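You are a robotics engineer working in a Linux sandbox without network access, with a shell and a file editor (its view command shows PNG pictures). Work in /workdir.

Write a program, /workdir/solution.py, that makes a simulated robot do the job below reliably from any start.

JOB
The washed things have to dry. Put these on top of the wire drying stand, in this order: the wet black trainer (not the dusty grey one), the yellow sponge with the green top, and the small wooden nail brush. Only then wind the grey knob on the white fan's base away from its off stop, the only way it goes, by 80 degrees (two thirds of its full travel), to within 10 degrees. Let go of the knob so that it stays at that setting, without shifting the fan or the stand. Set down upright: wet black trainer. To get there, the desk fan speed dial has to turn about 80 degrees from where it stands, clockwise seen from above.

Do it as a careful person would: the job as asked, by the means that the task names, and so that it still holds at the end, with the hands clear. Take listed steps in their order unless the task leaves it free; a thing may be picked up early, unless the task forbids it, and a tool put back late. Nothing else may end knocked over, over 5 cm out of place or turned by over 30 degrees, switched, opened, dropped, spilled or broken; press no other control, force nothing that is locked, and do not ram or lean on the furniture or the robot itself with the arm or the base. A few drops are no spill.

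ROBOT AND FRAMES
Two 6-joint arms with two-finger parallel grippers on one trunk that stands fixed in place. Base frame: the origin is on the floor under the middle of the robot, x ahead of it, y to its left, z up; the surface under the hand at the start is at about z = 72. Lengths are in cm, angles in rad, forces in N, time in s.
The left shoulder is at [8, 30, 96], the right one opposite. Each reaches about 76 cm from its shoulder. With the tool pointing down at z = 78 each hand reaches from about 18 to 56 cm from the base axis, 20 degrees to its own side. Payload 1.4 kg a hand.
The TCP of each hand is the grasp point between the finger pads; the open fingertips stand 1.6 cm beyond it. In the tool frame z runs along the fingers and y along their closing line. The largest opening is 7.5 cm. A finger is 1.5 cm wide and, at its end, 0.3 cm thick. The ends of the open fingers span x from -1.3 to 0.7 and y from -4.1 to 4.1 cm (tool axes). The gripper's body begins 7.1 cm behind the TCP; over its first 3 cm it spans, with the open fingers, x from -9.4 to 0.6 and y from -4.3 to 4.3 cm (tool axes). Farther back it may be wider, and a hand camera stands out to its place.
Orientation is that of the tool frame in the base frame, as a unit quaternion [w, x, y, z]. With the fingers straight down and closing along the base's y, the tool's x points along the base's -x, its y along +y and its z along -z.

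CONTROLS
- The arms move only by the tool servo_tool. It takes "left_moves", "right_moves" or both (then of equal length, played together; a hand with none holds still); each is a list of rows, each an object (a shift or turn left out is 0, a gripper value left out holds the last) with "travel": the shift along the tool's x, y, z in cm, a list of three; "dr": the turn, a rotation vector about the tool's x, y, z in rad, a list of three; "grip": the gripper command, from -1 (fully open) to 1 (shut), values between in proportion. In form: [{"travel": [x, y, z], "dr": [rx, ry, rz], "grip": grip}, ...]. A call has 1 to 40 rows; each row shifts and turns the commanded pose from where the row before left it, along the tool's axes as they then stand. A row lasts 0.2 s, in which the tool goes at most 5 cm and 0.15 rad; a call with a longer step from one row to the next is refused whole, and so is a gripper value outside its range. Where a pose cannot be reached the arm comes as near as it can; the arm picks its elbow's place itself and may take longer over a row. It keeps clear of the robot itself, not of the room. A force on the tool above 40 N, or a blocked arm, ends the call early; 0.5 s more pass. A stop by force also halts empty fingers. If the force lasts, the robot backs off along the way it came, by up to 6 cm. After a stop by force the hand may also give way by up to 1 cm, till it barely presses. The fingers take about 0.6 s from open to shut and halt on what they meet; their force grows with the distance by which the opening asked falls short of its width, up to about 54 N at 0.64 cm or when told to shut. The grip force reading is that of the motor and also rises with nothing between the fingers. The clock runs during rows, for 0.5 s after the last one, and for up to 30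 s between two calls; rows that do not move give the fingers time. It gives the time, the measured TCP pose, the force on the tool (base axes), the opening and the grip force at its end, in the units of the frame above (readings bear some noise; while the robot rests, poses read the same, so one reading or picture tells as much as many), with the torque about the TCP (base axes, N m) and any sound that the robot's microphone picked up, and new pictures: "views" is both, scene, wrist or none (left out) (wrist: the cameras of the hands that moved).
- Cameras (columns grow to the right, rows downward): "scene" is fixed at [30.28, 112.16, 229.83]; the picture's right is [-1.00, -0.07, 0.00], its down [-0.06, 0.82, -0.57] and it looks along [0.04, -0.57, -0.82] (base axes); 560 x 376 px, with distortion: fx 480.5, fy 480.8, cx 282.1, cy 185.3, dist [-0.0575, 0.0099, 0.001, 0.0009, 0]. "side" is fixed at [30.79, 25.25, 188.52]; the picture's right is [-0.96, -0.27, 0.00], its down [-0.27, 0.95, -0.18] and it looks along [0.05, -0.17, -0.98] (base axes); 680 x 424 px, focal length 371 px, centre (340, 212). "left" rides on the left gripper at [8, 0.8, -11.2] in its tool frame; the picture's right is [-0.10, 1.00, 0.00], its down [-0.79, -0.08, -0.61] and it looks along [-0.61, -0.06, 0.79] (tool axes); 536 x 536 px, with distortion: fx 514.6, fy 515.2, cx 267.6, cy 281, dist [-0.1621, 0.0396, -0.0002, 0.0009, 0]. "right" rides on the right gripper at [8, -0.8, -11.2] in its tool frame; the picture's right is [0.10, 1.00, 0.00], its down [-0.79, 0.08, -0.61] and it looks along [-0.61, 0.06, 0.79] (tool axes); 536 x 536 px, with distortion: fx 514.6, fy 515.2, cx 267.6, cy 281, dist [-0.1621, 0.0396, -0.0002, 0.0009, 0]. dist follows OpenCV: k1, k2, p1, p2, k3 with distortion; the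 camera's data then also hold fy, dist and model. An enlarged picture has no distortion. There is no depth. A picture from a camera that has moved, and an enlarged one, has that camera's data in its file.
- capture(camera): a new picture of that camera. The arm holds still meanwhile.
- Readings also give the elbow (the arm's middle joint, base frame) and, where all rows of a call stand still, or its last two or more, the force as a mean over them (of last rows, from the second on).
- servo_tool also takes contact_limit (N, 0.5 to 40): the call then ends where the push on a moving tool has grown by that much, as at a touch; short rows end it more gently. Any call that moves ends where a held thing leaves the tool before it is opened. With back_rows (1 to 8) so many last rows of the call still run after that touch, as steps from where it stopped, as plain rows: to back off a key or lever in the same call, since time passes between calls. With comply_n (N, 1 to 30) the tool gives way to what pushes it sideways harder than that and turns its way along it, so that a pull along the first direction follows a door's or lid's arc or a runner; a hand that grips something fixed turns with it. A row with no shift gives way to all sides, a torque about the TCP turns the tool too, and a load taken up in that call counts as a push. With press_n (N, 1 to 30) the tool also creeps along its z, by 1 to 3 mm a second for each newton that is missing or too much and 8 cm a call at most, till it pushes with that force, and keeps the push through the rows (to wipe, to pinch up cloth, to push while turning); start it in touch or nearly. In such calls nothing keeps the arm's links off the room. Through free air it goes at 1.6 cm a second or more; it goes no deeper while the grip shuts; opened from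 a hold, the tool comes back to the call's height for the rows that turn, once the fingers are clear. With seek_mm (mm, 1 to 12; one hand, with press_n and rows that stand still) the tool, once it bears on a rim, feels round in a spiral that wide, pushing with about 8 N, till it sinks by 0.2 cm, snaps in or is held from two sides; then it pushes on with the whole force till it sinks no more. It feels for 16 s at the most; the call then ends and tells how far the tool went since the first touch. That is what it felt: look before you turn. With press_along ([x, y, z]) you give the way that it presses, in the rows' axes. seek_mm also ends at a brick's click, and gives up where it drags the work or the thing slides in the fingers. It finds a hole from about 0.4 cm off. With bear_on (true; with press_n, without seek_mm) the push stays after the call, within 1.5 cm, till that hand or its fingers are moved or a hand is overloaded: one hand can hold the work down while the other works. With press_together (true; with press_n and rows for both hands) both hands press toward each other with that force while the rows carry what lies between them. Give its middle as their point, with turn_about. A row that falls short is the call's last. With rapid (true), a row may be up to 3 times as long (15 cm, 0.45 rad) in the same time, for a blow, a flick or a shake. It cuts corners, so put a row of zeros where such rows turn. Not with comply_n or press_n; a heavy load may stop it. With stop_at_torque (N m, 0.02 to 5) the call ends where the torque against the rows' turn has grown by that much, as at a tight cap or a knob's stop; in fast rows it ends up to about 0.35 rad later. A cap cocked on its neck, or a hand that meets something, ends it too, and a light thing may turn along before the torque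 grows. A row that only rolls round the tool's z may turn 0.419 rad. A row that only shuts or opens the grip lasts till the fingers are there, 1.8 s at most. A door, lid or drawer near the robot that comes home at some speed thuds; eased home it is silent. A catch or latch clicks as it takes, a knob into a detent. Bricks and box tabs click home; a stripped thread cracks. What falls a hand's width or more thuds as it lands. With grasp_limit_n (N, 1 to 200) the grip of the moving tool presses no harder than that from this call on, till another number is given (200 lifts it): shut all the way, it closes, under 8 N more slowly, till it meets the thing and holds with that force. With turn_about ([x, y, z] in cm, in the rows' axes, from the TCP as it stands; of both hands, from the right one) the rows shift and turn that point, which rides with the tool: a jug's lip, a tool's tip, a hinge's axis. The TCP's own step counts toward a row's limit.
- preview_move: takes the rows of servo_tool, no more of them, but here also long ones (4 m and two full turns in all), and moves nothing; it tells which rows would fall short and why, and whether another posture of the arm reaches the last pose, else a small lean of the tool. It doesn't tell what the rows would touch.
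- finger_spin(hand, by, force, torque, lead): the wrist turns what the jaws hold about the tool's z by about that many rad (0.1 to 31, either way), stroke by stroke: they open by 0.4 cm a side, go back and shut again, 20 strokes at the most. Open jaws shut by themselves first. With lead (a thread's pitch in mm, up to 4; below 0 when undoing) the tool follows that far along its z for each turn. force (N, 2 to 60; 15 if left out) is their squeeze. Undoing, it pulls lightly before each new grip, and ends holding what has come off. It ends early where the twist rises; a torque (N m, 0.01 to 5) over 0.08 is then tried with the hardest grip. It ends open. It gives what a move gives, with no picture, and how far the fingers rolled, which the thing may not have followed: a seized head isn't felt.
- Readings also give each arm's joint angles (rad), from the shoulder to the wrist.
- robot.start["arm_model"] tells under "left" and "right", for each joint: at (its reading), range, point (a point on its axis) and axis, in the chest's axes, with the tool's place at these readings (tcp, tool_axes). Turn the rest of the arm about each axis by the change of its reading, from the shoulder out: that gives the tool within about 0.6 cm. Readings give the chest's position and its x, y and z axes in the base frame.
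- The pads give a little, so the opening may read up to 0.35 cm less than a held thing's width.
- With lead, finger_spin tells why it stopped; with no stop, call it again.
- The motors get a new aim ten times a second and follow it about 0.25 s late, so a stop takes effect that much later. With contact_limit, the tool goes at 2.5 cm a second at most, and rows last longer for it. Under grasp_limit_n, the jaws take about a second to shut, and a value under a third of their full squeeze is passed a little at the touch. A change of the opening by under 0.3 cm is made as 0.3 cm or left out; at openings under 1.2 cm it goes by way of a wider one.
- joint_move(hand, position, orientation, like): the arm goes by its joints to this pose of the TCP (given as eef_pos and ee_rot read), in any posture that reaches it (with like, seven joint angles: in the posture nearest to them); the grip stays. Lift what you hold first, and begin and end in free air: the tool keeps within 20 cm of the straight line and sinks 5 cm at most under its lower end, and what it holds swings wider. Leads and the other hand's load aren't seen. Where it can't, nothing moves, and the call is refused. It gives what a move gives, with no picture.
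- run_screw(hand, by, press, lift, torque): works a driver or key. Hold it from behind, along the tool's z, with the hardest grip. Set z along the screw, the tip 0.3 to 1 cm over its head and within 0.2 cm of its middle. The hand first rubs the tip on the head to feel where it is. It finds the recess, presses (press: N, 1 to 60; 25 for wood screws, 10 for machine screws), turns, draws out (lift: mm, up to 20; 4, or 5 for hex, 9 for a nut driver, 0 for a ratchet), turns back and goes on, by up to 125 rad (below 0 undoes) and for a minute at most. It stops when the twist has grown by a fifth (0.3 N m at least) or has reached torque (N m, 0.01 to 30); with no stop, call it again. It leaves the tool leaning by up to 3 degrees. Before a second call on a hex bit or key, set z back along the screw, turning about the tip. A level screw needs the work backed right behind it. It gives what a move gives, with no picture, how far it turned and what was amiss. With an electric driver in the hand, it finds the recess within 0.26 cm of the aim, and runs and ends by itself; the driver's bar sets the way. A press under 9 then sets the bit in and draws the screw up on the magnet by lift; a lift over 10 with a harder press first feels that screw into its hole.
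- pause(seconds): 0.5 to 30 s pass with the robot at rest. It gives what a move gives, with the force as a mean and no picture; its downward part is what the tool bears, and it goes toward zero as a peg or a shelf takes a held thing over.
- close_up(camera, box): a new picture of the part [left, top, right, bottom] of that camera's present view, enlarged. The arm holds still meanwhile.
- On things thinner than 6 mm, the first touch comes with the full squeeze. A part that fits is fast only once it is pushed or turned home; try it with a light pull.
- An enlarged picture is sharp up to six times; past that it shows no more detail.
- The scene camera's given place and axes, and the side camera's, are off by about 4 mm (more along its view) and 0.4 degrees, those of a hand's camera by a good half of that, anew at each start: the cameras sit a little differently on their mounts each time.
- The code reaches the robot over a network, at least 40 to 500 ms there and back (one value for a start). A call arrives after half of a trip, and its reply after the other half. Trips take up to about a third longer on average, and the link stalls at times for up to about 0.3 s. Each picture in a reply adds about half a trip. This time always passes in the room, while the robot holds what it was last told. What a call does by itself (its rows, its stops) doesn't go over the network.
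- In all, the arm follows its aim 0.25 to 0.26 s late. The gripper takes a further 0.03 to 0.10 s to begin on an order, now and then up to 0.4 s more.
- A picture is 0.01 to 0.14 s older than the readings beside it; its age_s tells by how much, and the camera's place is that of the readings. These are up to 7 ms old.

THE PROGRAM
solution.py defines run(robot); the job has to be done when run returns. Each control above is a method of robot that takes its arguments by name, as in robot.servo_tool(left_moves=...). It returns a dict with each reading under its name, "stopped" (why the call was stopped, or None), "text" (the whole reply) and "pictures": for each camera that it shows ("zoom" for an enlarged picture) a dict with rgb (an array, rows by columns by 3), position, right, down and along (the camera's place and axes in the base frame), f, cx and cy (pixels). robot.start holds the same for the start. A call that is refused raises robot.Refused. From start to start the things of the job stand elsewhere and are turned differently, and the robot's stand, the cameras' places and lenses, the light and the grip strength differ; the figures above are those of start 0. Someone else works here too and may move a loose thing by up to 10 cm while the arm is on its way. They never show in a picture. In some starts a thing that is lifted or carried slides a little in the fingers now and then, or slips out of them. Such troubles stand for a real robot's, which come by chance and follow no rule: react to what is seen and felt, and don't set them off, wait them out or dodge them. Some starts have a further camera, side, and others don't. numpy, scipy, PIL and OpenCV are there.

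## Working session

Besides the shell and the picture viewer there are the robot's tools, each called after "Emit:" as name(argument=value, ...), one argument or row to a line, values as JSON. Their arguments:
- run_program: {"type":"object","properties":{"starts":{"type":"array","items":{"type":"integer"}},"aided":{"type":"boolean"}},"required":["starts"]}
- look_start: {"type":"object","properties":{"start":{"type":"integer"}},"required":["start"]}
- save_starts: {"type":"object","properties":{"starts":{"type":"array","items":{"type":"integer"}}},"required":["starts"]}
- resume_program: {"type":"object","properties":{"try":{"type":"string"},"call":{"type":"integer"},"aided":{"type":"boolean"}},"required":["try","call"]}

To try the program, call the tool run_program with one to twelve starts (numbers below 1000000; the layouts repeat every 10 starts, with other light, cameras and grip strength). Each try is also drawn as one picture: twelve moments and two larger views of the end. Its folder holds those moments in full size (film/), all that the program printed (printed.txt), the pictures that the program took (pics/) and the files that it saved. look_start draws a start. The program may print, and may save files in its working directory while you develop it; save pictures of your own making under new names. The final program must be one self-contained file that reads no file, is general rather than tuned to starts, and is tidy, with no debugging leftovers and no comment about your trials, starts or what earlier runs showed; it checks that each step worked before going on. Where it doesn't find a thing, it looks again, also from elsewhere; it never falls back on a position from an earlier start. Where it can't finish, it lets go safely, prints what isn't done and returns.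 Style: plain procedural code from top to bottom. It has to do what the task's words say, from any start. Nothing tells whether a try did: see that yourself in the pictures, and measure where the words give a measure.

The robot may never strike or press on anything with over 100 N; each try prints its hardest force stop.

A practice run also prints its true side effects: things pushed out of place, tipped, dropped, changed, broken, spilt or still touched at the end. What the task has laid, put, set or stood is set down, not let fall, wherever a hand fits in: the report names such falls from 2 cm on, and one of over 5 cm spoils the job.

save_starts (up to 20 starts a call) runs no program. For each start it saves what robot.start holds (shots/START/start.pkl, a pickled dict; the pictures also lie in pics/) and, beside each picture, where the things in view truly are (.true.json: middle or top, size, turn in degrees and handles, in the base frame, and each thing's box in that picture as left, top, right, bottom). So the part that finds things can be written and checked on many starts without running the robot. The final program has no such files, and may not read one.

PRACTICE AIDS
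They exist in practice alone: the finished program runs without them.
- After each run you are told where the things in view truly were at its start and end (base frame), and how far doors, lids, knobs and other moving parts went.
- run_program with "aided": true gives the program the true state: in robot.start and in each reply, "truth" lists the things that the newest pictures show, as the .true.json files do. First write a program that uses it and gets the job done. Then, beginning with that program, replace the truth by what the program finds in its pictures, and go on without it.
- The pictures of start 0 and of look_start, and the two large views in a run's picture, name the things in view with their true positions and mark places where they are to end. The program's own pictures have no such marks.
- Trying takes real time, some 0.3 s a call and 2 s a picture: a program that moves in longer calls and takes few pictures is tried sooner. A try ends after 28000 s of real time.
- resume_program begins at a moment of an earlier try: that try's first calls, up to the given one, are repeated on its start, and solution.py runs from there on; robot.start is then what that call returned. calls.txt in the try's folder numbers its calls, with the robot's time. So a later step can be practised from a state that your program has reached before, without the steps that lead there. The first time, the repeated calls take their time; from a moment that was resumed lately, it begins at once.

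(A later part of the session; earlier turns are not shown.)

```bash
cd /workdir && cat src/4_plan.py src/5_motion.py
```

```text
# ---------------------------------------------------------------- planning

# Heights over a grip: where the hand arrives, turns straight down and is lined up.
HOVER, LOW, OVER = 8.5, 5.2, 3.8
SAG = {"trainer": 3.5, "sponge": 1.0, "brush": 1.0}  # How far a thing may slide down in the fingers.
# Hand poses before the knob: distance back from it, height over the table, lean in degrees.
KNOB_GRIP = (0.45, 5.05, 65)
KNOB_ABOVE = (1.2, 5.6, 65)
KNOB_ENTRY = (3.6, 6.6, 64)
KNOB_NEAR = (5.0, 8.5, 45)
KNOB_FAR = (10.0, 12.5, 20)
# In tool axes: a hand's camera, and the direction in which the fingers hide least from it.
HAND_CAMERA = np.array([8.0, 0, -11.2])
CLEAR_SIGHT = np.array([-0.47, 0, 0.88])


def outermost(name):
    """A few points of the model that span nearly all of it."""
    reaches = CORNERS[name] / np.ptp(CORNERS[name], axis=0) @ block(*[(-1, 0, 1)] * 3).T
    return CORNERS[name][np.unique(reaches.argmax(0))]


def solids_of(name, place):
    if name == "stand":
        # Fingertips may go a little way under its top, between the legs and over their rails.
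        ends, sides = ([14.7, 15.3], [-14.7, -15.3]), ([12.2, 12.8], [-12.2, -12.8])
        core = np.vstack([block([-15.3, 15.3], [-12.8, 12.8], [12.2, 12.8]),
                          block([-11, 11], [-8.5, 8.5], [0])])
        legs = [block(xs, ys, [0, 12.8]) for xs in ends for ys in sides]
        rails = [block(xs, [-12.8, 12.8], [0, 0.5]) for xs in ends]
        return [apply(place, solid) for solid in [core, *legs, *rails]]
    if name == "fan":
        return [apply(place, part) for _, part in MODELS[name]]
    return [apply(place, outermost(name) * [1, 1, 1.2 if name == "trainer" else 1])]


def gap_meter(solids):
    """A function that gives the distance from points to the nearest of these convex solids."""
    faces = [np.unique(ConvexHull(solid).equations.round(3), axis=0) for solid in solids]

    def gap(points):
        columns = points.reshape(-1, 3).T
        gaps = [(planes[:, :3] @ columns + planes[:, 3:]).max(0) for planes in faces]
        return np.min(gaps, 0).reshape(points.shape[:-1])
    return gap


def obstacles(world, without=()):
    return gap_meter([TRUNK] + [solid for name, place in world.places.items()
                                if name not in without for solid in solids_of(name, place)])


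def ball_gaps(gap, stations, balls):
    """Gap of each of the hand's balls at each station, to the obstacles and to the table."""
    points = stations[:, None, :3] + balls[:, :3] @ tool_axes(stations).transpose(0, 2, 1)
    return gap(points) - balls[:, 3], points[..., 2] - TABLE_Z - balls[:, 3]


def arm_gaps(gap, hand, stations):
    links, spare = arm_posture(hand, stations)
    return gap(links[:, :5]) - 4.0, spare


def room(gap, hand, stations, balls):
    """The least gap between the obstacles and the hand or arm, over all these stations."""
    return min(ball_gaps(gap, stations, balls)[0].min(), arm_gaps(gap, hand, stations)[0].min())


def load_balls(grip, sag=0.0):
    """The held thing, in tool axes, as balls of no size."""
    points = apply(grip.in_hand, outermost(grip.name)) - sag * UP @ tool_axes(grip.aligned)
    return np.pad(points, [(0, 0), (0, 1)])


def plan_path(world, hand, goal, balls, without=()):
    """Stations from where the hand is to the goal, by way of two points that keep it clear."""
    start, gap = station(world, hand), obstacles(world, without)

    def shortfalls(path):
        to_things, to_table = ball_gaps(gap, path, balls)
        to_arm, spare = arm_gaps(gap, hand, path)
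        gaps = np.hstack([np.minimum(to_things, to_table + 1), to_arm, 2 + spare[:, None]])
        wanted = np.minimum(3.5, np.linspace(gaps[0], gaps[-1], len(path)).clip(0.5) + 1)
        return (wanted - gaps).clip(0), gaps[1:-1].min()

    def path_by(vias):
        legs = [start, *vias, goal]
        return np.vstack([np.linspace(a, b, 9)[:-1] for a, b in zip(legs, legs[1:])] + [goal])

    def merit(vias):
        path = path_by(vias)
        length = np.linalg.norm(np.diff(path, axis=0) * [1, 1, 1, 15, 40, 25], axis=1).sum()
        return -(shortfalls(path)[0].max(1) ** 2).sum() - 0.05 * length

    top = max(start[2], goal[2])
    tries = [np.array([raised(a, top + rise - a[2]) for a in np.linspace(start, goal, 11)[picks]])
             for rise in (0, 5, 10, 16) for picks in ([0, 10], [3, 7], [0, 5], [5, 10])]
    vias = max(tries, key=merit)
    leaning = 0 if world.held else 0.2
    change, _ = climb(lambda x: merit(vias + x.reshape(2, 6)), [4, 4, 4, 0.3, 0, leaning] * 2, 300)
    vias = vias + change.reshape(2, 6)
    if shortfalls(route([start, *vias, goal], 1.0))[1] < -0.5:
        return None
    return [*vias, goal]


def trainer_grips(place):
    """One finger goes inside the collar. Both are rolled to match its wall, which leans inward."""
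    for side, way, lean, twist in product((1, -1), (1, -1), (12, 22, 28, 34, 40), range(-20, 21, 10)):
        heading = wrap(bearing(place[:3, 1] * side * way) - np.pi / 2)
        point = apply(place, [-5.7, 2.5 * side, 5.8]) - 0.06 * (34 - lean) * unit(heading)
        aligned = np.array([*point, heading, way * 8 * DEG, lean * DEG])
        yield SimpleNamespace(
            kind=(side, way, lean), station=aligned + [0, 0, 0, twist * DEG, 0, 0], aligned=aligned,
            width=0.9, opening=4.4, merit=-abs(lean - 27) / 15 - abs(twist) / 10)


def block_grips(name, place):
    """Grips across a small thing; in a tight place twisted, rolled aside or near its end.

    It may be set down with a little more or less lean, since it then swings level in the fingers.
    """
    heights, middle = apply(place, CORNERS[name])[:, 2], middle_of(name, place)
    middle[2] = max(heights.min() + 2.3, heights.max() - 1.5)
    for axis, width in zip(place[:3, :3].T, np.ptp(CORNERS[name], axis=0)):
        if abs(axis[2]) > 0.7 or width > OPEN - 1:
            continue
        opening = min(OPEN, width + 2.6)
        twists, rolls = ((0, -15, 15), (0, -15, 15, -28, 28)) if opening < OPEN else ((0,), (0, -18, 18))
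        for way, lean, back, twist, roll, tilt in product(
                (1, -1), range(0, 50, 7), (0, 1.5, 3), twists, rolls, (0, -14, 14)):
            heading = wrap(bearing(axis * way) - np.pi / 2)
            square = np.array([*(middle - back * unit(heading)), heading, 0, lean * DEG])
            lower_finger = (opening / 2 + 0.3) * np.sin(abs(roll) * DEG)
            yield SimpleNamespace(
                kind=lean + tilt, width=width, opening=opening,
                station=backed(square + np.array([0, 0, 0, twist, roll, 0]) * DEG,
                               max(0, lower_finger - 0.65)),
                aligned=square + np.array([0, 0, 0, 0, roll / 2, tilt]) * DEG,
                merit=-((lean - 23) / 15) ** 2 - back ** 2 / 8
                - abs(twist) / 10 - abs(roll) / 7 - abs(tilt) / 7)


def clear_grips(world, name, without=()):
    """The grips that a hand can reach and has room for, best first; of each kind only the best.

    Closing fingers turn the thing into line with them: it is then held as from "aligned".
    """
    place, gap, best = world.places[name], obstacles(world, (name, *without)), {}
    grips = list(trainer_grips(place) if name == "trainer" else block_grips(name, place))
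    descents = np.array([backed(grip.station, height) for height in (0, 2.5, LOW, HOVER) for grip in grips])
    to_hand = ball_gaps(gap, descents, hand_balls(max(grip.opening for grip in grips)))[0].min(1)
    for hand in SHOULDERS:
        to_arm, spares = arm_gaps(gap, hand, descents)
        clears = np.minimum(to_hand, to_arm.min(1)).reshape(4, -1).min(0)
        for grip, clear, spare in zip(grips, clears, spares.reshape(4, -1).min(0)):
            merit = grip.merit + 0.5 * min(spare, 3) + min(clear, 3) + 3 * min(clear - 1.5, 0)
            merit -= 2 * sum(distance(grip.station, failed) < 2 for failed in world.failed[hand])
            rival = best.get((hand, grip.kind))
            if clear > -0.7 and spare > 0.5 and (not rival or merit > rival.merit):
                best[hand, grip.kind] = SimpleNamespace(**{
                    **vars(grip), "name": name, "hand": hand, "merit": merit, "clear": clear,
                    "in_hand": np.linalg.inv(tool_place(grip.aligned)) @ place})
    return sorted(best.values(), key=lambda grip: -grip.merit)[:16]


def spots_for(world, grips):
    """Ways to set a thing on the stand from these grips: the best for each place and direction."""
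    name, stand = grips[0].name, world.places["stand"]
    grid = apply(stand, block(np.arange(-13.5, 14, 1.5), np.arange(-12, 13, 1.5), [0]))
    least, ample = (-2, 1.0) if name == "trainer" else (0, 2.5)
    knob_hand = np.vstack([apply(tool_place(at), hand_balls(OPEN)[:, :3])
                           for at in knob_stations(world.places["fan"])])
    found = []
    for grip in grips:
        headings = bearing(stand[:3, 3] - SHOULDERS[grip.hand]) + np.arange(-80, 81, 10) * DEG
        spots = np.array([[*point, heading, *grip.aligned[4:]] for point in grid for heading in headings])
        points = load_balls(grip)[:, :3] @ tool_axes(spots).transpose(0, 2, 1)
        spots[:, 2] = STAND_Z - points[..., 2].min(1)
        points += spots[:, None, :3]
        inside, middles = stand_margin(world, points).min(1), points.mean(1)
        spare = np.minimum(*(arm_posture(grip.hand, raised(spots, up))[1] for up in (0, SAG[name] + 4)))
        wires_crossed = np.ptp(points @ stand[:3, 0], axis=1) / 1.5
        to_knob_hand = np.linalg.norm(middles[:, None] - knob_hand, axis=-1).min(1)
        merits = (grip.merit + 2 * np.minimum(inside, ample) + np.minimum(spare, 2)
                  + np.minimum(wires_crossed, 4) + np.minimum(to_knob_hand - 11, 0))
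        for later in THINGS[THINGS.index(name) + 1:]:
            # Leave room over what still lies on the table, in case that is moved toward the stand.
            apart = np.linalg.norm((points - world.places[later][:3, 3])[..., :2], axis=-1).min(1)
            merits += (0.25 if name == "trainer" else 0.1) * np.minimum(apart - 18, 0)
        for i in np.flatnonzero((inside > least) & (stand_margin(world, middles) > (5 if name == "trainer" else 2.5)) & (spare > 0.7)):
            cell = (*(middles[i, :2] // 2.8), spots[i, 3] // (30 * DEG))
            found.append((merits[i], cell, grip, spots[i]))

    gap, best = obstacles(world, (name, "stand")), {}
    for merit, cell, grip, spot in sorted(found, key=lambda entry: -entry[0]):
        if cell not in best:
            balls = np.vstack([hand_balls(release_opening(grip)), load_balls(grip)])
            way_out = np.array([spot, backed(spot, LOW), backed(spot, HOVER)])
            clear = room(gap, grip.hand, way_out, balls)
            best[cell] = clear > 0.7 and SimpleNamespace(
                grip=grip, station=spot, place=tool_place(spot) @ grip.in_hand,
                merit=merit + crowding(clear),
                balls=np.vstack([np.column_stack([apply(tool_place(at), balls[:, :3]), balls[:, 3]])
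                                 for at in (spot, way_out[2], grip.station)]))
    return list(filter(None, best.values()))


def release_opening(grip):
    return min(grip.opening, grip.width + (3.5 if grip.name == "trainer" else 1.5))


def crowding(gap):
    return np.minimum(gap - 3, 0) - 20 * (gap < 0.7)


def plan_spot(world, grips):
    """Choose a grip and a spot on the stand that also leave room for the things still to come."""
    first = THINGS.index(grips[0].name)
    choices = [spots_for(world, grips)]
    if not choices[0]:
        return None
    for later in range(first + 1, len(THINGS)):
        grips = clear_grips(world, THINGS[later], without=THINGS[first:later])
        choices.append(grips and spots_for(world, grips))
    choices = list(filter(None, choices))

    def conflicts(earlier, later):
        gap = gap_meter(solids_of(earlier[0].grip.name, np.eye(4)))
        balls = np.array([spot.balls for spot in later], np.float32)
        return np.array([crowding((gap(apply(np.linalg.inv(spot.place), balls[..., :3]))
                                   - balls[..., 3]).min(1)) for spot in earlier])

    merits = [np.array([spot.merit for spot in spots]) for spots in choices]
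    if len(choices) == 2:
        merits[0] += (conflicts(*choices) + merits[1]).max(1)
    if len(choices) == 3:
        rest = conflicts(*choices[1:]) + merits[1][:, None] + merits[2]
        merits[0] += [(rest + second[:, None] + third).max() for second, third in
                      zip(conflicts(choices[0], choices[1]), conflicts(choices[0], choices[2]))]
    return choices[0][merits[0].argmax()]


def plan_outlook(world, point):
    """A hand and a station from which its camera has this point well in view."""
    gap, best, best_merit = obstacles(world), None, -np.inf
    for hand, lean, distance, swing in product(SHOULDERS, (-15, 0, 15, 30), (44, 38, 32), (0, -30, 30)):
        at = np.array([0, 0, 0, bearing(point - SHOULDERS[hand]) + swing * DEG, 0, lean * DEG])
        at[:3] = point - apply(tool_place(at), HAND_CAMERA + distance * CLEAR_SIGHT)
        merit = distance / 4 - lean / 15 - abs(swing) / 30
        if (merit > best_merit and at[0] < 42 and at[2] > STAND_Z + 6
                and arm_posture(hand, at[None])[1] > 1 and room(gap, hand, at[None], hand_balls(OPEN)) > 3):
            best, best_merit = (hand, at), merit
    return best


def knob_station(fan, back, height, lean, swing=0.0):
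    """The hand before the knob, pointing at it from a heading swung off the fan's axis (degrees)."""
    spot = KNOB - back * unit(swing * DEG) + height * UP
    return station_of(fan @ tool_place(np.array([*spot, swing * DEG, 0, lean * DEG])))


def knob_stations(fan):
    return [knob_station(fan, *KNOB_GRIP, swing) for swing in (-12, 12)] + [
        knob_station(fan, *KNOB_NEAR), knob_station(fan, *KNOB_FAR)]


# ---------------------------------------------------------------- moving and looking

FAIR, GOOD = 0.35, 0.5  # Qualities of a fit: enough to go by, and enough to stop searching.


def call(world, control, **arguments):
    reply = getattr(world.robot, control)(**arguments)
    if "time_s" in reply:
        world.readings = reply
    return reply


def station(world, hand):
    w, x, y, z = world.readings[hand + "_ee_rot"]
    axes = Rotation.from_quat([x, y, z, w]).as_matrix()
    return station_of(place_at(world.readings[hand + "_eef_pos"], axes))


def follow(world, hand, stations, step, **options):
    """Give the hand the steps between these stations; return why it was stopped, if it was."""
    path = route(stations, step)
    axes = tool_axes(path)
    rows = [{"travel": (shift @ a).tolist(), "dr": Rotation.from_matrix(a.T @ b).as_rotvec().tolist()}
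            for shift, a, b in zip(np.diff(path[:, :3], axis=0), axes, axes[1:])]
    for first in range(0, len(rows), 40):
        reply = call(world, "servo_tool", **{hand + "_moves": rows[first:first + 40]}, **options)
        if reply["stopped"]:
            return reply["stopped"]
    return None


def move(world, hand, goals, step=3.0, **options):
    return follow(world, hand, [station(world, hand), *goals], step, **options)


def reach(world, hand, goals, step=3.0, slack=0.3, **options):
    """Move, then take up what the soft joints have left undone."""
    stopped = move(world, hand, goals, step, **options)
    for _ in range(2):
        error = goals[-1] - station(world, hand)
        if stopped or max(np.linalg.norm(error[:3]), 12 * np.linalg.norm(error[3:])) < slack:
            break
        stopped = move(world, hand, goals[-1:], 1.0, **options)
    return stopped


def set_fingers(world, hand, opening, **options):
    """Open or shut the fingers; return the opening that they come to."""
    row = {"grip": float(np.clip(1 - 2 * opening / OPEN, -1, 1))}
    return call(world, "servo_tool", **{hand + "_moves": [row]}, **options)[hand + "_grip_width"]


def press_down(world, hand, depth):
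    """Let the hand sink, by about depth at most, till it or what it holds bears on something.

    Then ease the push off, or the soft arm would spring forward when the fingers open.
    """
    heights = [station(world, hand)[2]]
    for count in (20, *[8] * int(depth)):
        down = (-UP @ tool_axes(station(world, hand))).tolist()
        reply = call(world, "servo_tool", **{hand + "_moves": [{"travel": [0, 0, 0]}] * count},
                     press_n=3, press_along=down)
        heights.append(station(world, hand)[2])
        if reply["stopped"] or heights[-2] - heights[-1] < 0.5 or heights[0] - heights[-1] > depth:
            break
    for _ in range(6):
        if station(world, hand)[2] < heights[-1] + 0.2:
            move(world, hand, [raised(station(world, hand), 0.5)])


def travel(world, hand, goal, slack=0.25, without=()):
    """Go to a station along a clear path; return whether the hand got there."""
    balls = hand_balls(world.readings[hand + "_grip_width"])
    if world.held:
        balls = np.vstack([balls, load_balls(world.held, SAG[world.held.name])])
    path = plan_path(world, hand, goal, balls, without)
    if path is None or reach(world, hand, path, 2.0 if world.held else 3.0, slack):
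        return False
    return np.linalg.norm((station(world, hand) - goal)[:3]) < 1.5 + slack


def park(world, but=None):
    for hand, goal in PARKED.items():
        if hand != but and np.linalg.norm((station(world, hand) - goal)[:3]) > 4:
            travel(world, hand, goal, slack=3)


def snap(world, camera, centre=None, radius=None):
    """A picture from this camera, enlarged around a ball if one is given; None if out of view."""
    if centre is None:
        return call(world, "capture", camera=camera)["pictures"][camera]
    whole = snap(world, camera) if camera in SHOULDERS else world.robot.start["pictures"][camera]
    pixels = project(whole, centre + radius * np.vstack([np.eye(3), -np.eye(3)]))
    size = whole["rgb"].shape[1::-1]
    low, high = np.clip([pixels.min(0), pixels.max(0)], 0, size).astype(int)
    if (high - low).min() < 16:
        return None
    box = [*low.tolist(), *high.tolist()]
    return call(world, "close_up", camera=camera, box=box)["pictures"]["zoom"]


def fixed_pictures(world, *ball):
    return [snap(world, camera, *ball) for camera in world.robot.start["pictures"]
            if camera not in SHOULDERS]


def outlooks(world, near, fixed):
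    """Pictures from the fixed cameras, then from the hands all over the table, nearest first."""
    park(world)
    if fixed:
        yield fixed_pictures(world)
    points = sorted(block([31, 50], [-32, -11, 11, 33], [TABLE_Z]),
                    key=lambda point: np.linalg.norm(point - near))
    for point in [near, *points]:
        hand, at = plan_outlook(world, point) or (None, None)
        if hand:
            park(world, but=hand)
            set_fingers(world, hand, OPEN)
            if travel(world, hand, at, slack=3):
                yield [snap(world, hand)]


def find(world, names, fixed=True):
    """Locate these things anew, looking from one place after another till each is seen well."""
    known = [middle_of(name, world.places[name]) for name in names if name in world.places]
    qualities = dict.fromkeys(names, FAIR)
    for pictures in outlooks(world, known[0] if known else np.array([35, -15, TABLE_Z]), fixed):
        for name in names:
            if qualities[name] < GOOD:
                place, quality = search(world, pictures, name)
                if quality > qualities[name]:
                    world.places[name], qualities[name] = place, quality
        if min(qualities.values()) >= GOOD:
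            break
    park(world)
    for name in names:
        if qualities[name] == FAIR:
            raise Unfinished(f"the {name} was not found")
    if fixed and "trainer" in names:
        # The fixed cameras tell best where it lies lengthwise, if they see it at all.
        look_again(world, "trainer")


def look_again(world, name, hand=None, steps=(1.5, 1.5, 0, 0, 0, 0.15), least=FAIR):
    """Fit a thing near its last place, with a hand's camera or else with the fixed ones.

    If it is seen, note its place and return how far off it was; if not, return infinity.
    """
    old, model = world.places[name], name
    if hand and name == "trainer":
        # From so close only the collar shows, and it hardly tells how far off it is.
        model, steps, least = "collar", (0.9, 0.8, 0.05, 0, 0, 0), least - 0.1
    ball = middle_of(name, old), VIEW_RADII[name]
    pictures = [snap(world, hand)] if hand else fixed_pictures(world, *ball)
    place, quality = fit_near(world, model, old, pictures, steps)
    if quality < least:
        return np.inf
    world.places[name] = place
    return shifted_by(name, old, place)


def camera_error(world, hand, view, fingers):
    """How far the fingers seem to lie from where they are read; the same holds for what is near them."""
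    tool, everywhere = tool_place(station(world, hand)), SimpleNamespace(**vars(view))
    everywhere.valid = np.ones_like(view.valid)
    return (fit(world, [everywhere], fingers, [tool], (0.25, 0.25, 0.25, 0, 0, 0))[0] - tool)[:3, 3]


def check_on(world, name):
    """Whether a thing has stayed where it was, as far as the fixed cameras can tell."""
    old = world.places[name]
    pictures = fixed_pictures(world, middle_of(name, old), VIEW_RADII[name])
    place, quality = fit_near(world, name, old, pictures, (2.5, 2.5, 0, 0, 0, 0.1))
    if name in THINGS and quality and quality < FAIR:
        place, quality = search(world, fixed_pictures(world), name)
    if quality < GOOD + 0.1 or shifted_by(name, old, place) < 1.5:
        return True
    world.places[name] = place
    return False
```

```bash
cd /workdir && cat src/6_job.py
```

```text
# ---------------------------------------------------------------- the three things

SQUEEZE = {"trainer": 200, "sponge": 6, "brush": 25}
ALONG_TOP = (0.4, 0.7, 0, 0, 0, 0.05)  # Steps of a fit from close by that keeps a thing's height.


def withdraw(world, grip, opening):
    """Open the fingers and lift them off a thing. The sponge may catch on a tip: shutting frees it."""
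    hand = grip.hand
    for _ in range(3):
        set_fingers(world, hand, opening)
        at = station(world, hand)
        move(world, hand, [backed(at, 4.4)], 0.8)
        if grip.name != "sponge" or set_fingers(world, hand, 0, grasp_limit_n=SQUEEZE["sponge"]) < 0.3:
            break
        press_down(world, hand, LOW)
    set_fingers(world, hand, opening)
    move(world, hand, [backed(at, LOW), backed(at, HOVER)], 0.8)


def still_held(world):
    """Whether the thing is still between the fingers; if it is gone, note where it was lost."""
    held = world.held
    if world.readings[held.hand + "_grip_width"] > 0.6 * held.width or set_fingers(world, held.hand, 0) > 0.25:
        return True
    world.places[held.name] = tool_place(station(world, held.hand)) @ held.in_hand
    world.places[held.name][2, 3] = TABLE_Z
    world.held = None
    return False


def sideways_error(world, grip, target, on_thing):
    """From just over a thing, see how far aside the target lies; None if the thing isn't seen."""
    name, hand, picture = grip.name, grip.hand, snap(world, grip.hand)
    place, quality = fit_near(world, name, world.places[name], [picture], (0.3, 0.3, 0.4, 0, 0, 0.05))
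    if quality < FAIR:
        return None
    view, across = make_view(world, picture, station(world, hand)[:3], 6.5, 400), tool_axes(target)[:, 1]
    goal = (place @ on_thing)[:3, 3] - camera_error(world, hand, view, "open fingers")
    log('   centre off %.2f'%((goal - target[:3]) @ across)) #DEV
    return (target[:3] - goal) @ across * across


def come_down(world, grip, misses):
    """Bring the open fingers round the thing, looking on the way; return the station reached.

    Return None if the thing isn't seen near its place, or the hand is held up. After misses the
    hand's camera is trusted further, since a thing that fell may rest on another one.
    """
    name, hand, target = grip.name, grip.hand, grip.station
    on_thing = np.linalg.inv(world.places[name]) @ tool_place(target)
    doubt = min(misses, 3) + (2.4 if name == "trainer" else 3.5)
    rise = 0.9 + min(misses, 3) * (name == "trainer")
    set_fingers(world, hand, OPEN)
    if not travel(world, hand, backed(target, HOVER), slack=0.8):
        return None
    for height, steps in ((HOVER, (1, 1, 0.6, 0, 0, 0.1)), (LOW, ALONG_TOP)):
        if height == LOW:
            move(world, hand, [backed(target, LOW + 0.6)], 1.0)
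            move(world, hand, [backed(target, LOW)], 1.0)
        if look_again(world, name, hand, steps) > doubt:
            return None
        target = station_of(world.places[name] @ on_thing)
        swing = 0.07 * max(grip.clear, 0.7)
        target[2] = grip.station[2] + np.clip(target[2] - grip.station[2], -0.6, rise)
        target[3] = grip.station[3] + np.clip(wrap(target[3] - grip.station[3]), -swing, swing)
    set_fingers(world, hand, grip.opening)
    barely_fits, across = grip.opening == OPEN, tool_axes(target)[:, 1]
    for _ in range(5):
        # Coming down the same way each time, the joints lag the same, so the correction holds.
        move(world, hand, [backed(target, height) for height in (OVER + 2.8, LOW, OVER)], 1.0)
        error = sideways_error(world, grip, target, on_thing) if barely_fits else 0
        if error is None:
            return None
        target[:3] -= error
        aside = (station(world, hand) - backed(target, OVER))[:3] @ across
        log('   aside %.2f'%aside) #DEV
        if abs(aside) < (0.15 if barely_fits else 0.4):
            break
    stopped = follow(world, hand, [backed(target, OVER), target], 0.8, contact_limit=14)
    if not stopped and station(world, hand)[2] > target[2] + 0.3:
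        reach(world, hand, [target], 0.8, slack=0.4, contact_limit=14)
    log('   target',_st(target)) #DEV
    if np.linalg.norm((station(world, hand) - target)[:3]) > 1.5 or (
            barely_fits and look_again(world, name, hand, (0.3, 0.3, 0.4, 0, 0, 0), 0.22) == np.inf):
        world.handled.add(name)  # A finger may have tipped it.
        return None
    return target


def let_go(world):
    held, world.held = world.held, None
    world.places[held.name] = tool_place(station(world, held.hand)) @ held.in_hand
    withdraw(world, held, release_opening(held))


def pick_up(world, grip, misses):
    """Take the thing and lift it a little; return whether it is held."""
    name, hand = grip.name, grip.hand
    target = come_down(world, grip, misses)
    if target is not None:
        width = set_fingers(world, hand, 0, grasp_limit_n=min(20, SQUEEZE[name]))
        if width > 0.3:
            world.handled.add(name)
        if SQUEEZE[name] > 20:
            width = set_fingers(world, hand, 0, grasp_limit_n=SQUEEZE[name])
        if 0.55 * grip.width < width < grip.width + 0.9:
            world.held = grip
            del world.places[name]
            reach(world, hand, [backed(target, LOW)], 1.0, slack=1.0)
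            if still_held(world):
                if world.readings[hand + "_grip_width"] > 0.75 * width or misses > 2:
                    return True
                # It has slid down to the fingertips: put it back and take it anew.
                press_down(world, hand, LOW + 2)
                let_go(world)
                return False
    world.failed[hand].append(grip.station)
    withdraw(world, grip, max(grip.opening, world.readings[hand + "_grip_width"]))
    return False


def set_on_stand(world, spot):
    """Carry the held thing over its spot and set it down by feel; return whether that was done."""
    held = world.held
    height = SAG[held.name] + 3.7
    for _ in range(4):
        arrived = travel(world, held.hand, raised(spot.station, height), slack=0.8)
        if not still_held(world):
            return False
        if check_on(world, "stand") and arrived:
            press_down(world, held.hand, height + 2.5)
            if not still_held(world):
                return False
            if -2.5 < station(world, held.hand)[2] - spot.station[2] < height - 1:
                let_go(world)
                world.places[held.name] = spot.place
                return True
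            move(world, held.hand, [raised(spot.station, height + 1.5)], 1.0)
        spot = plan_spot(world, [held])
        if not spot:
            break
    raise Unfinished(f"no clear spot on the stand was reached with the {held.name}")


def is_on_stand(world, name):
    place = world.places[name]
    middle = middle_of(name, place)
    return (middle[2] > STAND_Z and stand_margin(world, middle) > 1
            and (name != "trainer" or place[2, 2] > 0.9))


def put_on_stand(world, name):
    """Go on till the thing has been set down on the stand and is seen to lie there."""
    misses = 0
    for _ in range(8):
        grips = clear_grips(world, name)
        spot = grips and plan_spot(world, grips)
        if spot and pick_up(world, spot.grip, misses) and set_on_stand(world, spot):
            # Seen from the fixed cameras, the trainer may hide the small things.
            seen = name != "trainer" and look_again(world, name, spot.grip.hand, ALONG_TOP) < 3.5
            park(world)
            if look_again(world, name, least=0.22) == np.inf and not seen:
                find(world, [name])
            if is_on_stand(world, name):
                return
        else:
            misses += 1
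            if misses > 2:
                world.handled.add(name)
            find(world, [name], fixed=misses % 3 != 0)
    raise Unfinished(f"the {name} could not be taken, or did not stay on the stand")


# ---------------------------------------------------------------- the knob

def face_knob(world, outlook):
    """Go to an outlook before the knob; return whether the hand got there."""
    return any(travel(world, "right", knob_station(world.places["fan"], *outlook, swing), slack=0.6)
               for swing in (0, 10, -10))


def look_at_fan(world, least):
    """Fit the fan's foot with the right hand's camera; return how far off it was, if it is seen."""
    fan = world.places["fan"]
    place, quality = fit_near(world, "foot", fan, [snap(world, "right")], (1, 1, 1.5, 0.04, 0.04, 0.1))
    if quality < least:
        return np.inf
    world.places["fan"] = place
    return np.linalg.norm(apply(place, KNOB) - apply(fan, KNOB))


def read_knob(world, expected):
    """The knob's angle in degrees, clockwise from pointing at the fan's stem."""
    for _ in range(4):
        moved = look_at_fan(world, GOOD) if face_knob(world, KNOB_FAR) else np.inf
        if moved == np.inf:
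            find(world, ["fan"])
        if moved > 2.5:
            continue
        fan = world.places["fan"]
        guesses = [fan @ place_at(KNOB, turn(-UP * (expected + off) * DEG)) for off in (0, -25, 25, -50)]
        centre = middle_of("knob", guesses[0])
        view = make_view(world, snap(world, "right", centre, 4), centre, VIEW_RADII["knob"], 400)
        knob, quality = fit(world, [view], "knob", guesses, (0.3, 0.3, 0.6, 0, 0, 0.2))
        if quality > GOOD:
            return -bearing((np.linalg.inv(fan) @ knob)[:3, 0]) / DEG
    raise Unfinished("the knob's setting cannot be seen")


def sight_knob(world, angle):
    """See the knob and the fingertips in one picture, which cancels the camera's own error.

    Return the fan's place as the hand has to take it, or None if the knob isn't there.
    """
    fan, tool = world.places["fan"], tool_place(station(world, "right"))
    guess = fan @ place_at(KNOB, turn(-UP * angle * DEG))
    centre = middle_of("knob", guess)
    view = make_view(world, snap(world, "right", centre, 5.5), centre, 4.4, 400)
    view.valid[:] = True
    knob, _ = fit(world, [view], "profile", [guess], (0.3, 0.3, 0.4, 0, 0, 0))
    fingers, _ = fit(world, [view], "fingers", [tool], (0.25, 0.25, 0.25, 0, 0, 0))
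    log('   sight',((knob - guess - fingers + tool)[:3, 3]@fan[:3,:3]).round(2),'dark %.2f'%grade_of(view, ["dark"])[paint(view, "profile", knob) > 0].mean()) #DEV
    if grade_of(view, ["dark"])[paint(view, "profile", knob) > 0].mean() < 0.2:
        return None
    return place_at((knob - guess - fingers + tool)[:3, 3], np.eye(3)) @ fan


def wind_knob(world, angle, goal):
    """Turn the knob from one angle to about another.

    The fan's cage hangs over the knob, so the hand comes in low and turns it in short strokes.
    """
    hand, gap = "right", obstacles(world, without=("fan",))

    def at(pose, swing):
        return knob_station(world.places["fan"], *pose, swing)

    def clearance(swing):
        stations = np.array([at(KNOB_GRIP, swing), at(KNOB_ENTRY, swing)])
        return min(2.0, room(gap, hand, stations, hand_balls(KNOB_OPENING))) - abs(swing) / 30

    middle = max((0, 4, -4), key=lambda swing: min(clearance(swing - 10), clearance(swing + 10)))
    entry = max((middle, middle + 8, middle - 8), key=clearance)
    strokes = int(np.ceil(abs(goal - angle) / 21))
    sweep = (goal - angle) / strokes + np.sign(goal - angle)  # The soft joints lose a little of it.
    set_fingers(world, hand, KNOB_OPENING)
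    fan = None if reach(world, hand, [at(KNOB_ENTRY, entry)], 1.2) else sight_knob(world, angle)
    if fan is not None:
        world.places["fan"] = fan
        stroke = [at(KNOB_GRIP, middle + share * sweep) for share in np.linspace(0.5, -0.5, 5)]
        stopped = reach(world, hand, [at(KNOB_ABOVE, entry)], 0.5) or reach(world, hand, stroke[:1], 0.5)
        for left in reversed(range(strokes)):
            if stopped or not 2.5 < set_fingers(world, hand, 0, grasp_limit_n=7) < 3.7:
                break
            stopped = follow(world, hand, stroke, 0.7)
            set_fingers(world, hand, KNOB_OPENING)
            if left and not stopped:
                stopped = follow(world, hand, stroke[::-1], 1.0)
                if np.linalg.norm((station(world, hand) - stroke[0])[:3]) > 0.4:
                    stopped = move(world, hand, stroke[:1], 0.5)
        set_fingers(world, hand, KNOB_OPENING)
        move(world, hand, [at(KNOB_ABOVE, entry), at(KNOB_ENTRY, entry)], 0.8)
    move(world, hand, [at(KNOB_NEAR, 0)], 1.2)
    set_fingers(world, hand, OPEN)


def set_knob(world, by):
    set_fingers(world, "right", OPEN)
    angle = read_knob(world, 0)
    goal = angle + by
    for tolerance in (5, 5, 5, 6, 7, 7):
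        if face_knob(world, KNOB_NEAR) and not 1.5 < look_at_fan(world, FAIR) < np.inf:
            wind_knob(world, angle, goal)
        angle = read_knob(world, goal)
        if abs(goal - angle) < tolerance:
            return
    raise Unfinished(f"the knob stands {abs(goal - angle):.0f} degrees off its setting")


# ---------------------------------------------------------------- the job

def run(robot):
    world = SimpleNamespace(robot=robot, readings=robot.start, places={}, held=None,
                            handled=set(), failed={hand: [] for hand in SHOULDERS})
    to_do = [f"{name} on the stand" for name in THINGS] + ["knob set"]
    try:
        for hand in PARKED:
            move(world, hand, [raised(station(world, hand), 7), PARKED[hand]])
        find(world, ["fan", "stand", *THINGS])
        for name in THINGS:
            put_on_stand(world, name)
            to_do.pop(0)
        for name in THINGS:
            if not check_on(world, name) and not is_on_stand(world, name):
                to_do.insert(0, f"{name} on the stand")
                put_on_stand(world, name)
                to_do.pop(0)
        set_knob(world, 80)
        print("Done: trainer, sponge and brush are on the stand, and the knob is set.")
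    except (Unfinished, robot.Refused) as reason:
        print(f"Not done: {', '.join(to_do)} ({reason}).")
    if world.held:
        press_down(world, world.held.hand, 30)
        let_go(world)
    park(world)
```

```bash
cd /workdir && cat src/dev.py && cat build.sh sm.sh ph.sh sub.py x_slip.py x_noside.py && ls runs | tail -30
```

```text
# ================= DEV HARNESS
import pickle as _pk, time as _tm, traceback as _tb
_LOG=open('log.txt','w'); _T={}; _REC=[]; _IMS=[]; _S={'pic':None}
def log(*a): print(*a,file=_LOG,flush=True)
_KEY={'profile':'desk fan speed dial','fingers':'-','open fingers':'-','collar':'wet trainer','trainer':'wet trainer','brush':'nail brush','stand':'wire drying stand','sponge':'sponge','fan':'desk fan speed dial','knob':'desk fan speed dial','foot':'desk fan speed dial'}
def _true(n):
    T=_T; t=T.get(_KEY[n])
    if t is None: return None
    if n=='sponge': c=np.array(t['corners'])[:,:2]; D=(c[:,None]-c).reshape(-1,2); d=np.linalg.norm(D,axis=1); yaw=bearing(D[abs(d-9).argmin()]) if abs(d-9).min()<abs(d-6).min()+.1 else bearing(D[abs(d-6).argmin()])+np.pi/2; z=t['centre'][2]-1.6
    elif n in('fan','knob','foot','profile'): yaw=(T.get('desk fan',{'yaw':-129})['yaw']+90)*DEG-(n in('knob','profile'))*t['now']*DEG; z=72
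    else: yaw=t.get('yaw',0)*DEG; z=t['foot_top_z'][0]
    return place_at(np.array([*t['centre'][:2],z])+6*unit(yaw)*(n in('fan','foot')),turn(UP*yaw))
def _err(n,P):
    Q=_true(n)
    if Q is None or P is None: return ''
    return 'err %s tilt %s'%(np.r_[(P-Q)[:3,3],wrap(bearing(P[:3,0])-bearing(Q[:3,0]),2*np.pi if n in('trainer','collar','fan','knob','foot') else np.pi)/DEG].round(1),_T[_KEY[n]].get('tilt'))
np.set_printoptions(suppress=True)
def _st(s): return ' '.join('%.1f'%v for v in np.r_[s[:3],s[3:]/DEG])
_call=call
def call(world,control,**a):
    r=_call(world,control,**a)
    for t in r.get('truth',[]):
        if 'centre' in t:
            o=_T.get(t['name'])
            if o and t['name'] in _KEY.values() and (np.linalg.norm(np.subtract(o['centre'],t['centre']))>.09 or abs(o.get('now',0)-t.get('now',0))>.4): log('      truth',t['name'],t['centre'],t.get('yaw',''),t.get('tilt',''),t.get('now',''))
            _T[t['name']]=t
    if control=='servo_tool':
        h='left' if 'left_moves' in a else 'right'; rows=a[h+'_moves']
        log('%6.1f'%r['time_s'],h[0],'n%d'%len(rows),('grip %.2f'%rows[0]['grip']) if 'grip' in rows[0] else 'PRESS' if 'press_n' in a else '',_st(station(world,h)),'w',r[h+'_grip_width'],'F',np.round(r[h+'_wrist_force']).astype(int),('STOP '+r['stopped'][:75]) if r['stopped'] else '',r.get('sound',''))
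    elif r.get('pictures'):
        for k,p in r['pictures'].items():
            p=dict(p); p['jpg']=cv2.imencode('.png' if a.get('camera') in SHOULDERS else '.jpg',p.pop('rgb'))[1]
            _REC.append(dict(camera=a.get('camera'),key=k,pic=p,T=dict(_T),places=dict(world.places),held=world.held and dict(vars(world.held)),r={k:v for k,v in world.readings.items() if k not in('pictures','truth','text','arm_model')}))
    return r
_fit=fit
def fit(world,views,name,guesses,*a,**k):
    P,q=_fit(world,views,name,guesses,*a,**k)
    if len(guesses)==1 or name=='knob':
        log('   fit',name,'#%d'%(len(_REC)-1),'q %.2f'%q,'up',(P[:2,2]/DEG).round(0),'moved %.1f'%shifted_by(name,guesses[0],P),_err(name,P))
        for v in filter(None,views):
            im=np.clip(v.rgb[:,:,::-1]*1.3,0,255).astype(np.uint8); im[~v.valid]//=2
            im[cv2.morphologyEx(paint(v,name,P),cv2.MORPH_GRADIENT,np.ones((2,2),np.uint8))>0]=(0,255,0)
            im=cv2.resize(im,(220,220)); cv2.putText(im,'%d %s %.2f'%(len(_REC)-1,name,q),(2,12),0,.45,(0,255,255)); _IMS.append(im)
    return P,q
_search=search
def search(world,pictures,name,*a,**k):
    P,q=_search(world,pictures,name,*a,**k); log('   search',name,'#%d'%(len(_REC)-1),'q %.2f'%q,P is not None and (P[:3,3].round(1),P[:3,2].round(1)),_err(name,P)); return P,q
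_plan_spot=plan_spot
def plan_spot(world,grips,*a,**k):
    s=_plan_spot(world,grips,*a,**k); log('== plan',grips[0].name,s and (s.grip.hand,_st(s.grip.station),'%.1f'%s.grip.merit,'->',_st(s.station),'%.1f'%s.merit)); return s
_plan_path=plan_path
def plan_path(world,hand,goal,*a,**k):
    p=_plan_path(world,hand,goal,*a,**k); log('   path',' > '.join(_st(s) for s in p) if p else 'NONE to '+_st(goal)); return p
_read_knob=read_knob
def read_knob(world,*a):
    r=_read_knob(world,*a); log('   READ %.1f true %s'%(r,_T.get(_KEY['knob'],{}).get('now'))); return r
_run=run
def run(robot):
    for t in robot.start.get('truth',[]):
        if 'centre' in t: _T[t['name']]=t
    t0=_tm.process_time()
    try: _run(robot)
    except Exception: log(_tb.format_exc()); print(_tb.format_exc()[-600:])
    log('cpu',_tm.process_time()-t0); _pk.dump(_REC,open('rec.pkl','wb'))
    if _IMS:
        while len(_IMS)%8: _IMS.append(0*_IMS[0])
        cv2.imwrite('fits.jpg',np.vstack([np.hstack(_IMS[i:i+8]) for i in range(0,len(_IMS),8)]))
#!/bin/bash
# build.sh dev [extra.py] | final
cd /workdir
if [ "$1" = final ]; then cat src/[1-9]_*.py | grep -v '#DEV' > solution.py
else cat src/[1-9]_*.py $2 src/dev.py > solution.py; fi
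python3 -c "import ast;ast.parse(open('solution.py').read())" && wc -l solution.py
for d in runs/$1*; do echo -n "${d#runs/}: "; awk '/fit foot/{exit} 1' $d/log.txt | grep -E "== plan|STOP|grip 1.00|thud|search|NONE|Error" | awk '/== plan/{printf "%s%s ", substr($3,1,2), ($4=="None"?"-NONE":"")} /search/{printf "s%s%s ", substr($2,1,1), substr($5,2)} /grip 1.00/{printf "(%s) ", $13} /left the/{printf "LEFT "} /STOP/{printf "STOP "} /thud/{printf "THUD "} /path NONE/{printf "NOPATH "} /Error/{printf "ERROR "}'; grep READ $d/log.txt | awk '{printf "|%s/%s", $2,$4}'; echo; done
#!/bin/bash
# ph.sh RUN from-regex to-regex [max]
awk "/$2/{p=1} p" /workdir/runs/$1/log.txt | awk "NR>1&&/$3/{exit} 1" | grep -v '^   path [0-9]' | cut -c1-150 | sed 's/  */ /g; s/up \[-*0. -*0.\] //; s/ tilt None//; s/array//g' | head -${4:-80}
def sub(p,*pairs):
    p='/workdir/src/'+p; s=open(p).read()
    for a,b in pairs:
        assert s.count(a)==1,(p,a,s.count(a)); s=s.replace(a,b)
    open(p,'w').write(s)
def between(p,a,b,new):
    p='/workdir/src/'+p; s=open(p).read(); i=s.index(a); j=s.index(b,i+1) if b else len(s)
    open(p,'w').write(s[:i]+new+s[j:])
# emulate one slip-out: thing and share of the carry chosen by the network delay / start picture
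_set_on_stand=set_on_stand; _SL={}
def set_on_stand(world,spot):
    held=world.held
    if not _SL:
        rng=np.random.default_rng(int(world.robot.start['pictures']['scene']['rgb'].sum())); _SL.update(name=SLIP or THINGS[rng.integers(3)],share=rng.uniform(.1,.9),done=False)
    if held.name==_SL['name'] and not _SL['done']:
        _SL['done']=True; hand=held.hand
        balls=np.vstack([hand_balls(world.readings[hand+'_grip_width']),load_balls(held,SAG[held.name])])
        path=route([station(world,hand),*plan_path(world,hand,raised(spot.station,SAG[held.name]+3.7),balls)],2.0)
        move(world,hand,list(path[1:max(2,int(len(path)*_SL['share']))]),2.5)
        set_fingers(world,hand,held.width+1.5); call(world,'pause',seconds=1); set_fingers(world,hand,0)
        t=_T[_KEY[held.name]]; print('SLIP',held.name,'%.2f'%_SL['share'],_st(station(world,hand)),'->',t['centre'],t.get('tilt',''),t.get('top_z',''))
        log('SLIP')
        if not still_held(world): return False
    return _set_on_stand(world,spot)
def set_knob(world,by): pass
SLIP=None

_run0=run
def run(robot):
    robot.start['pictures'].pop('side',None); _run0(robot)
031_start108
031_start99
032_start71
033_start100
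034_start110
035_start107
036_start107
037_start107
038_start104
038_start107
038_start111
038_start112
038_start113
038_start114
038_start115
038_start116
038_start118
038_start119
039_start98
040_start98
041_start113
041_start114
041_start120
041_start121
041_start122
041_start123
041_start124
041_start125
041_start126
041_start127
```

```bash
cd /workdir && ./sm.sh 041; ./ph.sh 041_start121 '== plan trainer' '== plan sponge' 50; ./ph.sh 041_start120 '== plan brush' 'PRESS' 40
```

```text
041_start113: sf.77 ss.86 st.72 ss.69 sb.54 tr (0.72) (0.71) sp (5.57) (0.0) br (3.58) (3.56) |-2.1/0.0|76.1/78.7
041_start114: sf.88 ss.88 st.66 ss.78 sb.77 tr (0.58) (0.54) (0.54) (0.54) (0.54) sp (5.38) (0.0) br sb.80 br (3.68) (3.68) |-1.9/0.0|77.5/79.4
041_start120: sf.88 ss.87 st.76 ss.71 sb.85 tr st.76 tr (0.87) (0.83) sp (5.34) (0.0) br (5.36) STOP (3.66) |0.4/0.0|77.3/79.0
041_start121: sf.82 ss.91 st.71 ss.82 sb.84 tr STOP (0.55) (0.51) (0.51) (0.51) (0.51) sp (5.33) (0.0) br (3.73) (3.72) |-0.9/0.0|75.9/78.7
041_start122: sf.88 ss.83 st.67 ss.77 sb.67 tr (1.39) (0.8) sp (4.99) (0.0) br (3.55) (3.55) LEFT STOP (0.0) sb.65 br (3.57) (3.55) |0.5/0.0|78.5/79.0
041_start123: sf.86 ss.92 st.78 ss.82 sb.66 tr st.78 tr (0.71) (0.71) sp (5.5) (0.0) br (3.56) (3.56) |-1.9/0.0|75.6/78.6
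041_start124: sf.82 ss.78 st.68 ss.73 sb.65 tr (1.12) (0.9) sp (5.27) (0.03) br (3.56) (3.56) |-1.4/0.0|77.1/78.7
041_start125: sf.85 ss.78 st.71 ss.77 sb.80 tr st.71 tr (0.65) (0.65) sp (5.28) (0.0) br (3.57) (3.53) |-1.5/0.0|77.2/79.0
041_start126: sf.79 ss.78 st.70 ss.55 sb.78 tr (0.66) (0.66) sp (5.61) (0.0) br STOP (3.74) (3.72) |-1.1/0.0|77.6/79.8
041_start127: sf.75 ss.79 st.57 ss.62 sb.76 tr (0.7) (0.7) sp (5.11) (0.0) br (3.55) (3.55) |-0.8/0.0|76.2/78.7
== plan trainer ('left', '28.1 37.9 77.8 -67.1 -8.0 28.0', '4.4', '->', '52.7 11.6 90.6 -36.6 -8.0 28.0', '10.7')
 45.8 l n1 grip -1.00 21.1 33.1 99.8 10.1 0.4 15.1 w 7.5 F [ 1 -1 1] 
 49.8 l n14 28.0 40.6 86.4 -67.3 -8.1 28.2 w 7.5 F [-4 -5 -1] 
 fit collar #4 q 0.60 moved 0.2 err [-0.1 1. -0.1 -1.1] tilt 0
 51.3 l n4 28.9 39.2 83.8 -67.0 -7.6 27.9 w 7.5 F [-2 0 1] 
 52.3 l n2 28.9 38.3 82.9 -66.9 -7.6 27.8 w 7.5 F [0 0 1] 
 fit collar #5 q 0.62 moved 0.3 err [-0. 0.7 0. -1.1] tilt 0
 53.9 l n1 grip -0.17 28.8 38.2 82.7 -67.0 -8.3 27.9 w 4.39 F [-2 -1 0] 
 55.6 l n6 28.9 38.1 81.7 -67.1 -7.7 27.8 w 4.39 F [0 2 1] 
 aside 0.19
 58.0 l n5 28.4 37.5 78.9 -67.0 -8.5 28.8 w 4.39 F [-1 0 0] STOP stopped in row 5 (left hand): the force on the tool changed by as much as w 
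 target 28.3 37.7 77.8 -67.1 -8.0 28.0
 truth wet trainer [33.3, 32.7, 77.5] -62.0 0 
 61.7 l n1 grip 1.00 27.9 37.3 79.0 -67.1 -9.8 28.7 w 0.55 F [-3 0 1] 
 63.0 l n1 grip 1.00 27.9 37.3 79.0 -67.0 -9.8 28.6 w 0.51 F [-1 0 2] 
 truth wet trainer [34.4, 33.8, 80.5] -63.0 3 
 64.5 l n5 28.9 38.3 82.2 -67.1 -7.8 27.1 w 0.51 F [ 3 1 -6] 
 truth wet trainer [34.3, 33.8, 80.5] -62.0 3 
 65.3 l n1 grip 1.00 28.9 38.3 82.2 -67.0 -7.9 26.9 w 0.51 F [ 2 1 -5] 
 truth wet trainer [58.0, 11.8, 95.5] -32.0 7 
 71.2 l n25 51.9 11.7 98.3 -36.6 -7.9 27.0 w 0.51 F [-10 2 -8] 
 truth wet trainer [58.6, 11.6, 95.0] -32.0 7 
 72.0 l n1 52.6 11.7 98.0 -36.4 -7.8 27.5 w 0.51 F [ 8 -3 0] 
 72.8 l n1 grip 1.00 52.6 11.7 97.9 -36.4 -7.8 27.5 w 0.51 F [ 3 -1 -2] 
 fit stand #7 q 0.84 moved 0.1 err [0.1 0. 0. 0.3] tilt 0
 truth wet trainer [59.3, 11.3, 91.1] -32.0 6 
 77.7 l n20 PRESS 53.2 11.3 93.8 -36.7 -7.9 28.7 w 0.51 F [ 5 -1 3] 
 truth wet trainer [59.4, 11.2, 91.0] -32.0 5 
 79.8 l n8 PRESS 53.3 11.2 93.7 -36.9 -7.9 29.3 w 0.51 F [ 6 -3 0] 
 80.6 l n1 53.2 11.2 93.7 -36.9 -8.0 29.2 w 0.51 F [-2 0 -5] 
 truth wet trainer [58.9, 11.3, 91.1] -32.0 6 
 81.4 l n1 52.8 11.4 93.9 -36.8 -8.4 28.2 w 0.51 F [-8 3 -6] 
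 82.1 l n1 grip 1.00 52.8 11.4 93.9 -36.8 -8.4 28.2 w 0.51 F [-6 3 -5] 
 truth wet trainer [58.6, 11.6, 90.3] -31.0 0 
 83.1 l n1 grip -0.17 53.4 11.3 94.5 -36.8 -7.7 29.6 w 4.41 F [ 2 -1 -1] 
 84.8 l n6 53.7 11.5 99.8 -37.0 -6.9 31.1 w 4.41 F [-13 3 -6] 
 85.6 l n1 grip -0.17 53.8 11.5 99.9 -37.0 -6.9 31.2 w 4.41 F [-8 2 -4] 
 87.8 l n8 52.2 14.1 102.0 -36.4 -7.9 28.3 w 4.41 F [ 7 -2 2] 
 91.2 l n13 21.3 33.1 100.5 9.5 -0.9 15.7 w 4.41 F [ 3 -2 3] 
 fit trainer #9 q 0.77 up [ 0. -0.] moved 3.2 err [-0.2 0.9 0. -2.1] tilt 0
== plan brush ('left', '32.2 12.7 74.5 -115.3 15.0 21.0', '0.9', '->', '45.4 6.0 87.1 -45.7 7.5 21.0', '11.6')
 180.2 l n1 grip -1.00 20.8 33.5 100.6 10.2 0.4 15.2 w 7.5 F [0 0 0] 
 185.7 l n20 30.4 15.6 82.9 -114.9 14.7 21.0 w 7.5 F [-5 4 1] 
 fit brush #24 q 0.94 moved 1.6 err [-0.3 -1.7 -0.9 -3.1] tilt 0
 187.7 l n5 30.9 12.5 79.8 -120.4 15.1 21.2 w 7.5 F [-4 2 0] 
 188.5 l n1 31.1 12.0 79.5 -120.6 16.0 21.3 w 7.5 F [ 1 -1 1] 
 fit brush #25 q 0.88 moved 0.2 err [-0.3 -1.5 -0.9 -3.3] tilt 0
 190.2 l n1 grip -0.65 31.0 11.9 79.5 -120.8 15.9 21.1 w 6.21 F [1 1 1] 
 192.0 l n6 30.9 12.4 77.7 -120.2 14.8 21.0 w 6.21 F [0 1 3] 
 aside -0.11
 194.1 l n5 31.4 12.2 74.4 -119.9 13.7 20.9 w 6.21 F [-6 4 11] 
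 195.1 l n2 31.4 12.2 74.3 -119.4 13.0 21.1 w 6.21 F [-8 5 21] 
 196.0 l n1 31.4 12.2 74.3 -119.4 13.2 21.1 w 6.22 F [-6 6 30] 
 196.9 l n1 31.2 12.2 74.0 -119.4 12.8 21.1 w 6.22 F [-7 6 37] 
 target 31.9 11.8 73.9 -120.3 15.0 21.0
 truth nail brush [30.9, 12.4, 73.7] 63.0 0 
 198.1 l n1 grip 1.00 30.4 12.7 74.2 -118.7 10.2 21.3 w 5.36 F [1 1 4] STOP stopped in row 1 (left hand): the force on the tool passed its limit at 44
 truth nail brush [30.6, 12.5, 73.7] 64.0 0 
 199.9 l n1 grip 1.00 30.9 12.5 74.1 -118.6 11.6 21.4 w 3.66 F [1 1 4] 
 truth nail brush [30.4, 12.5, 78.1] 62.0 3 
 201.7 l n6 30.7 12.4 78.6 -120.4 14.8 21.1 w 3.66 F [ 3 -1 -5] 
 truth nail brush [44.7, 5.3, 91.9] 136.0 4 
 207.5 l n18 44.8 5.9 92.2 -46.6 7.7 21.4 w 3.66 F [-7 5 -3] 
 fit stand #27 q 0.81 moved 0.3 err [-0.2 -0.3 0. -0.5] tilt 0
 truth nail brush [45.1, 5.2, 86.6] 136.0 3 
```

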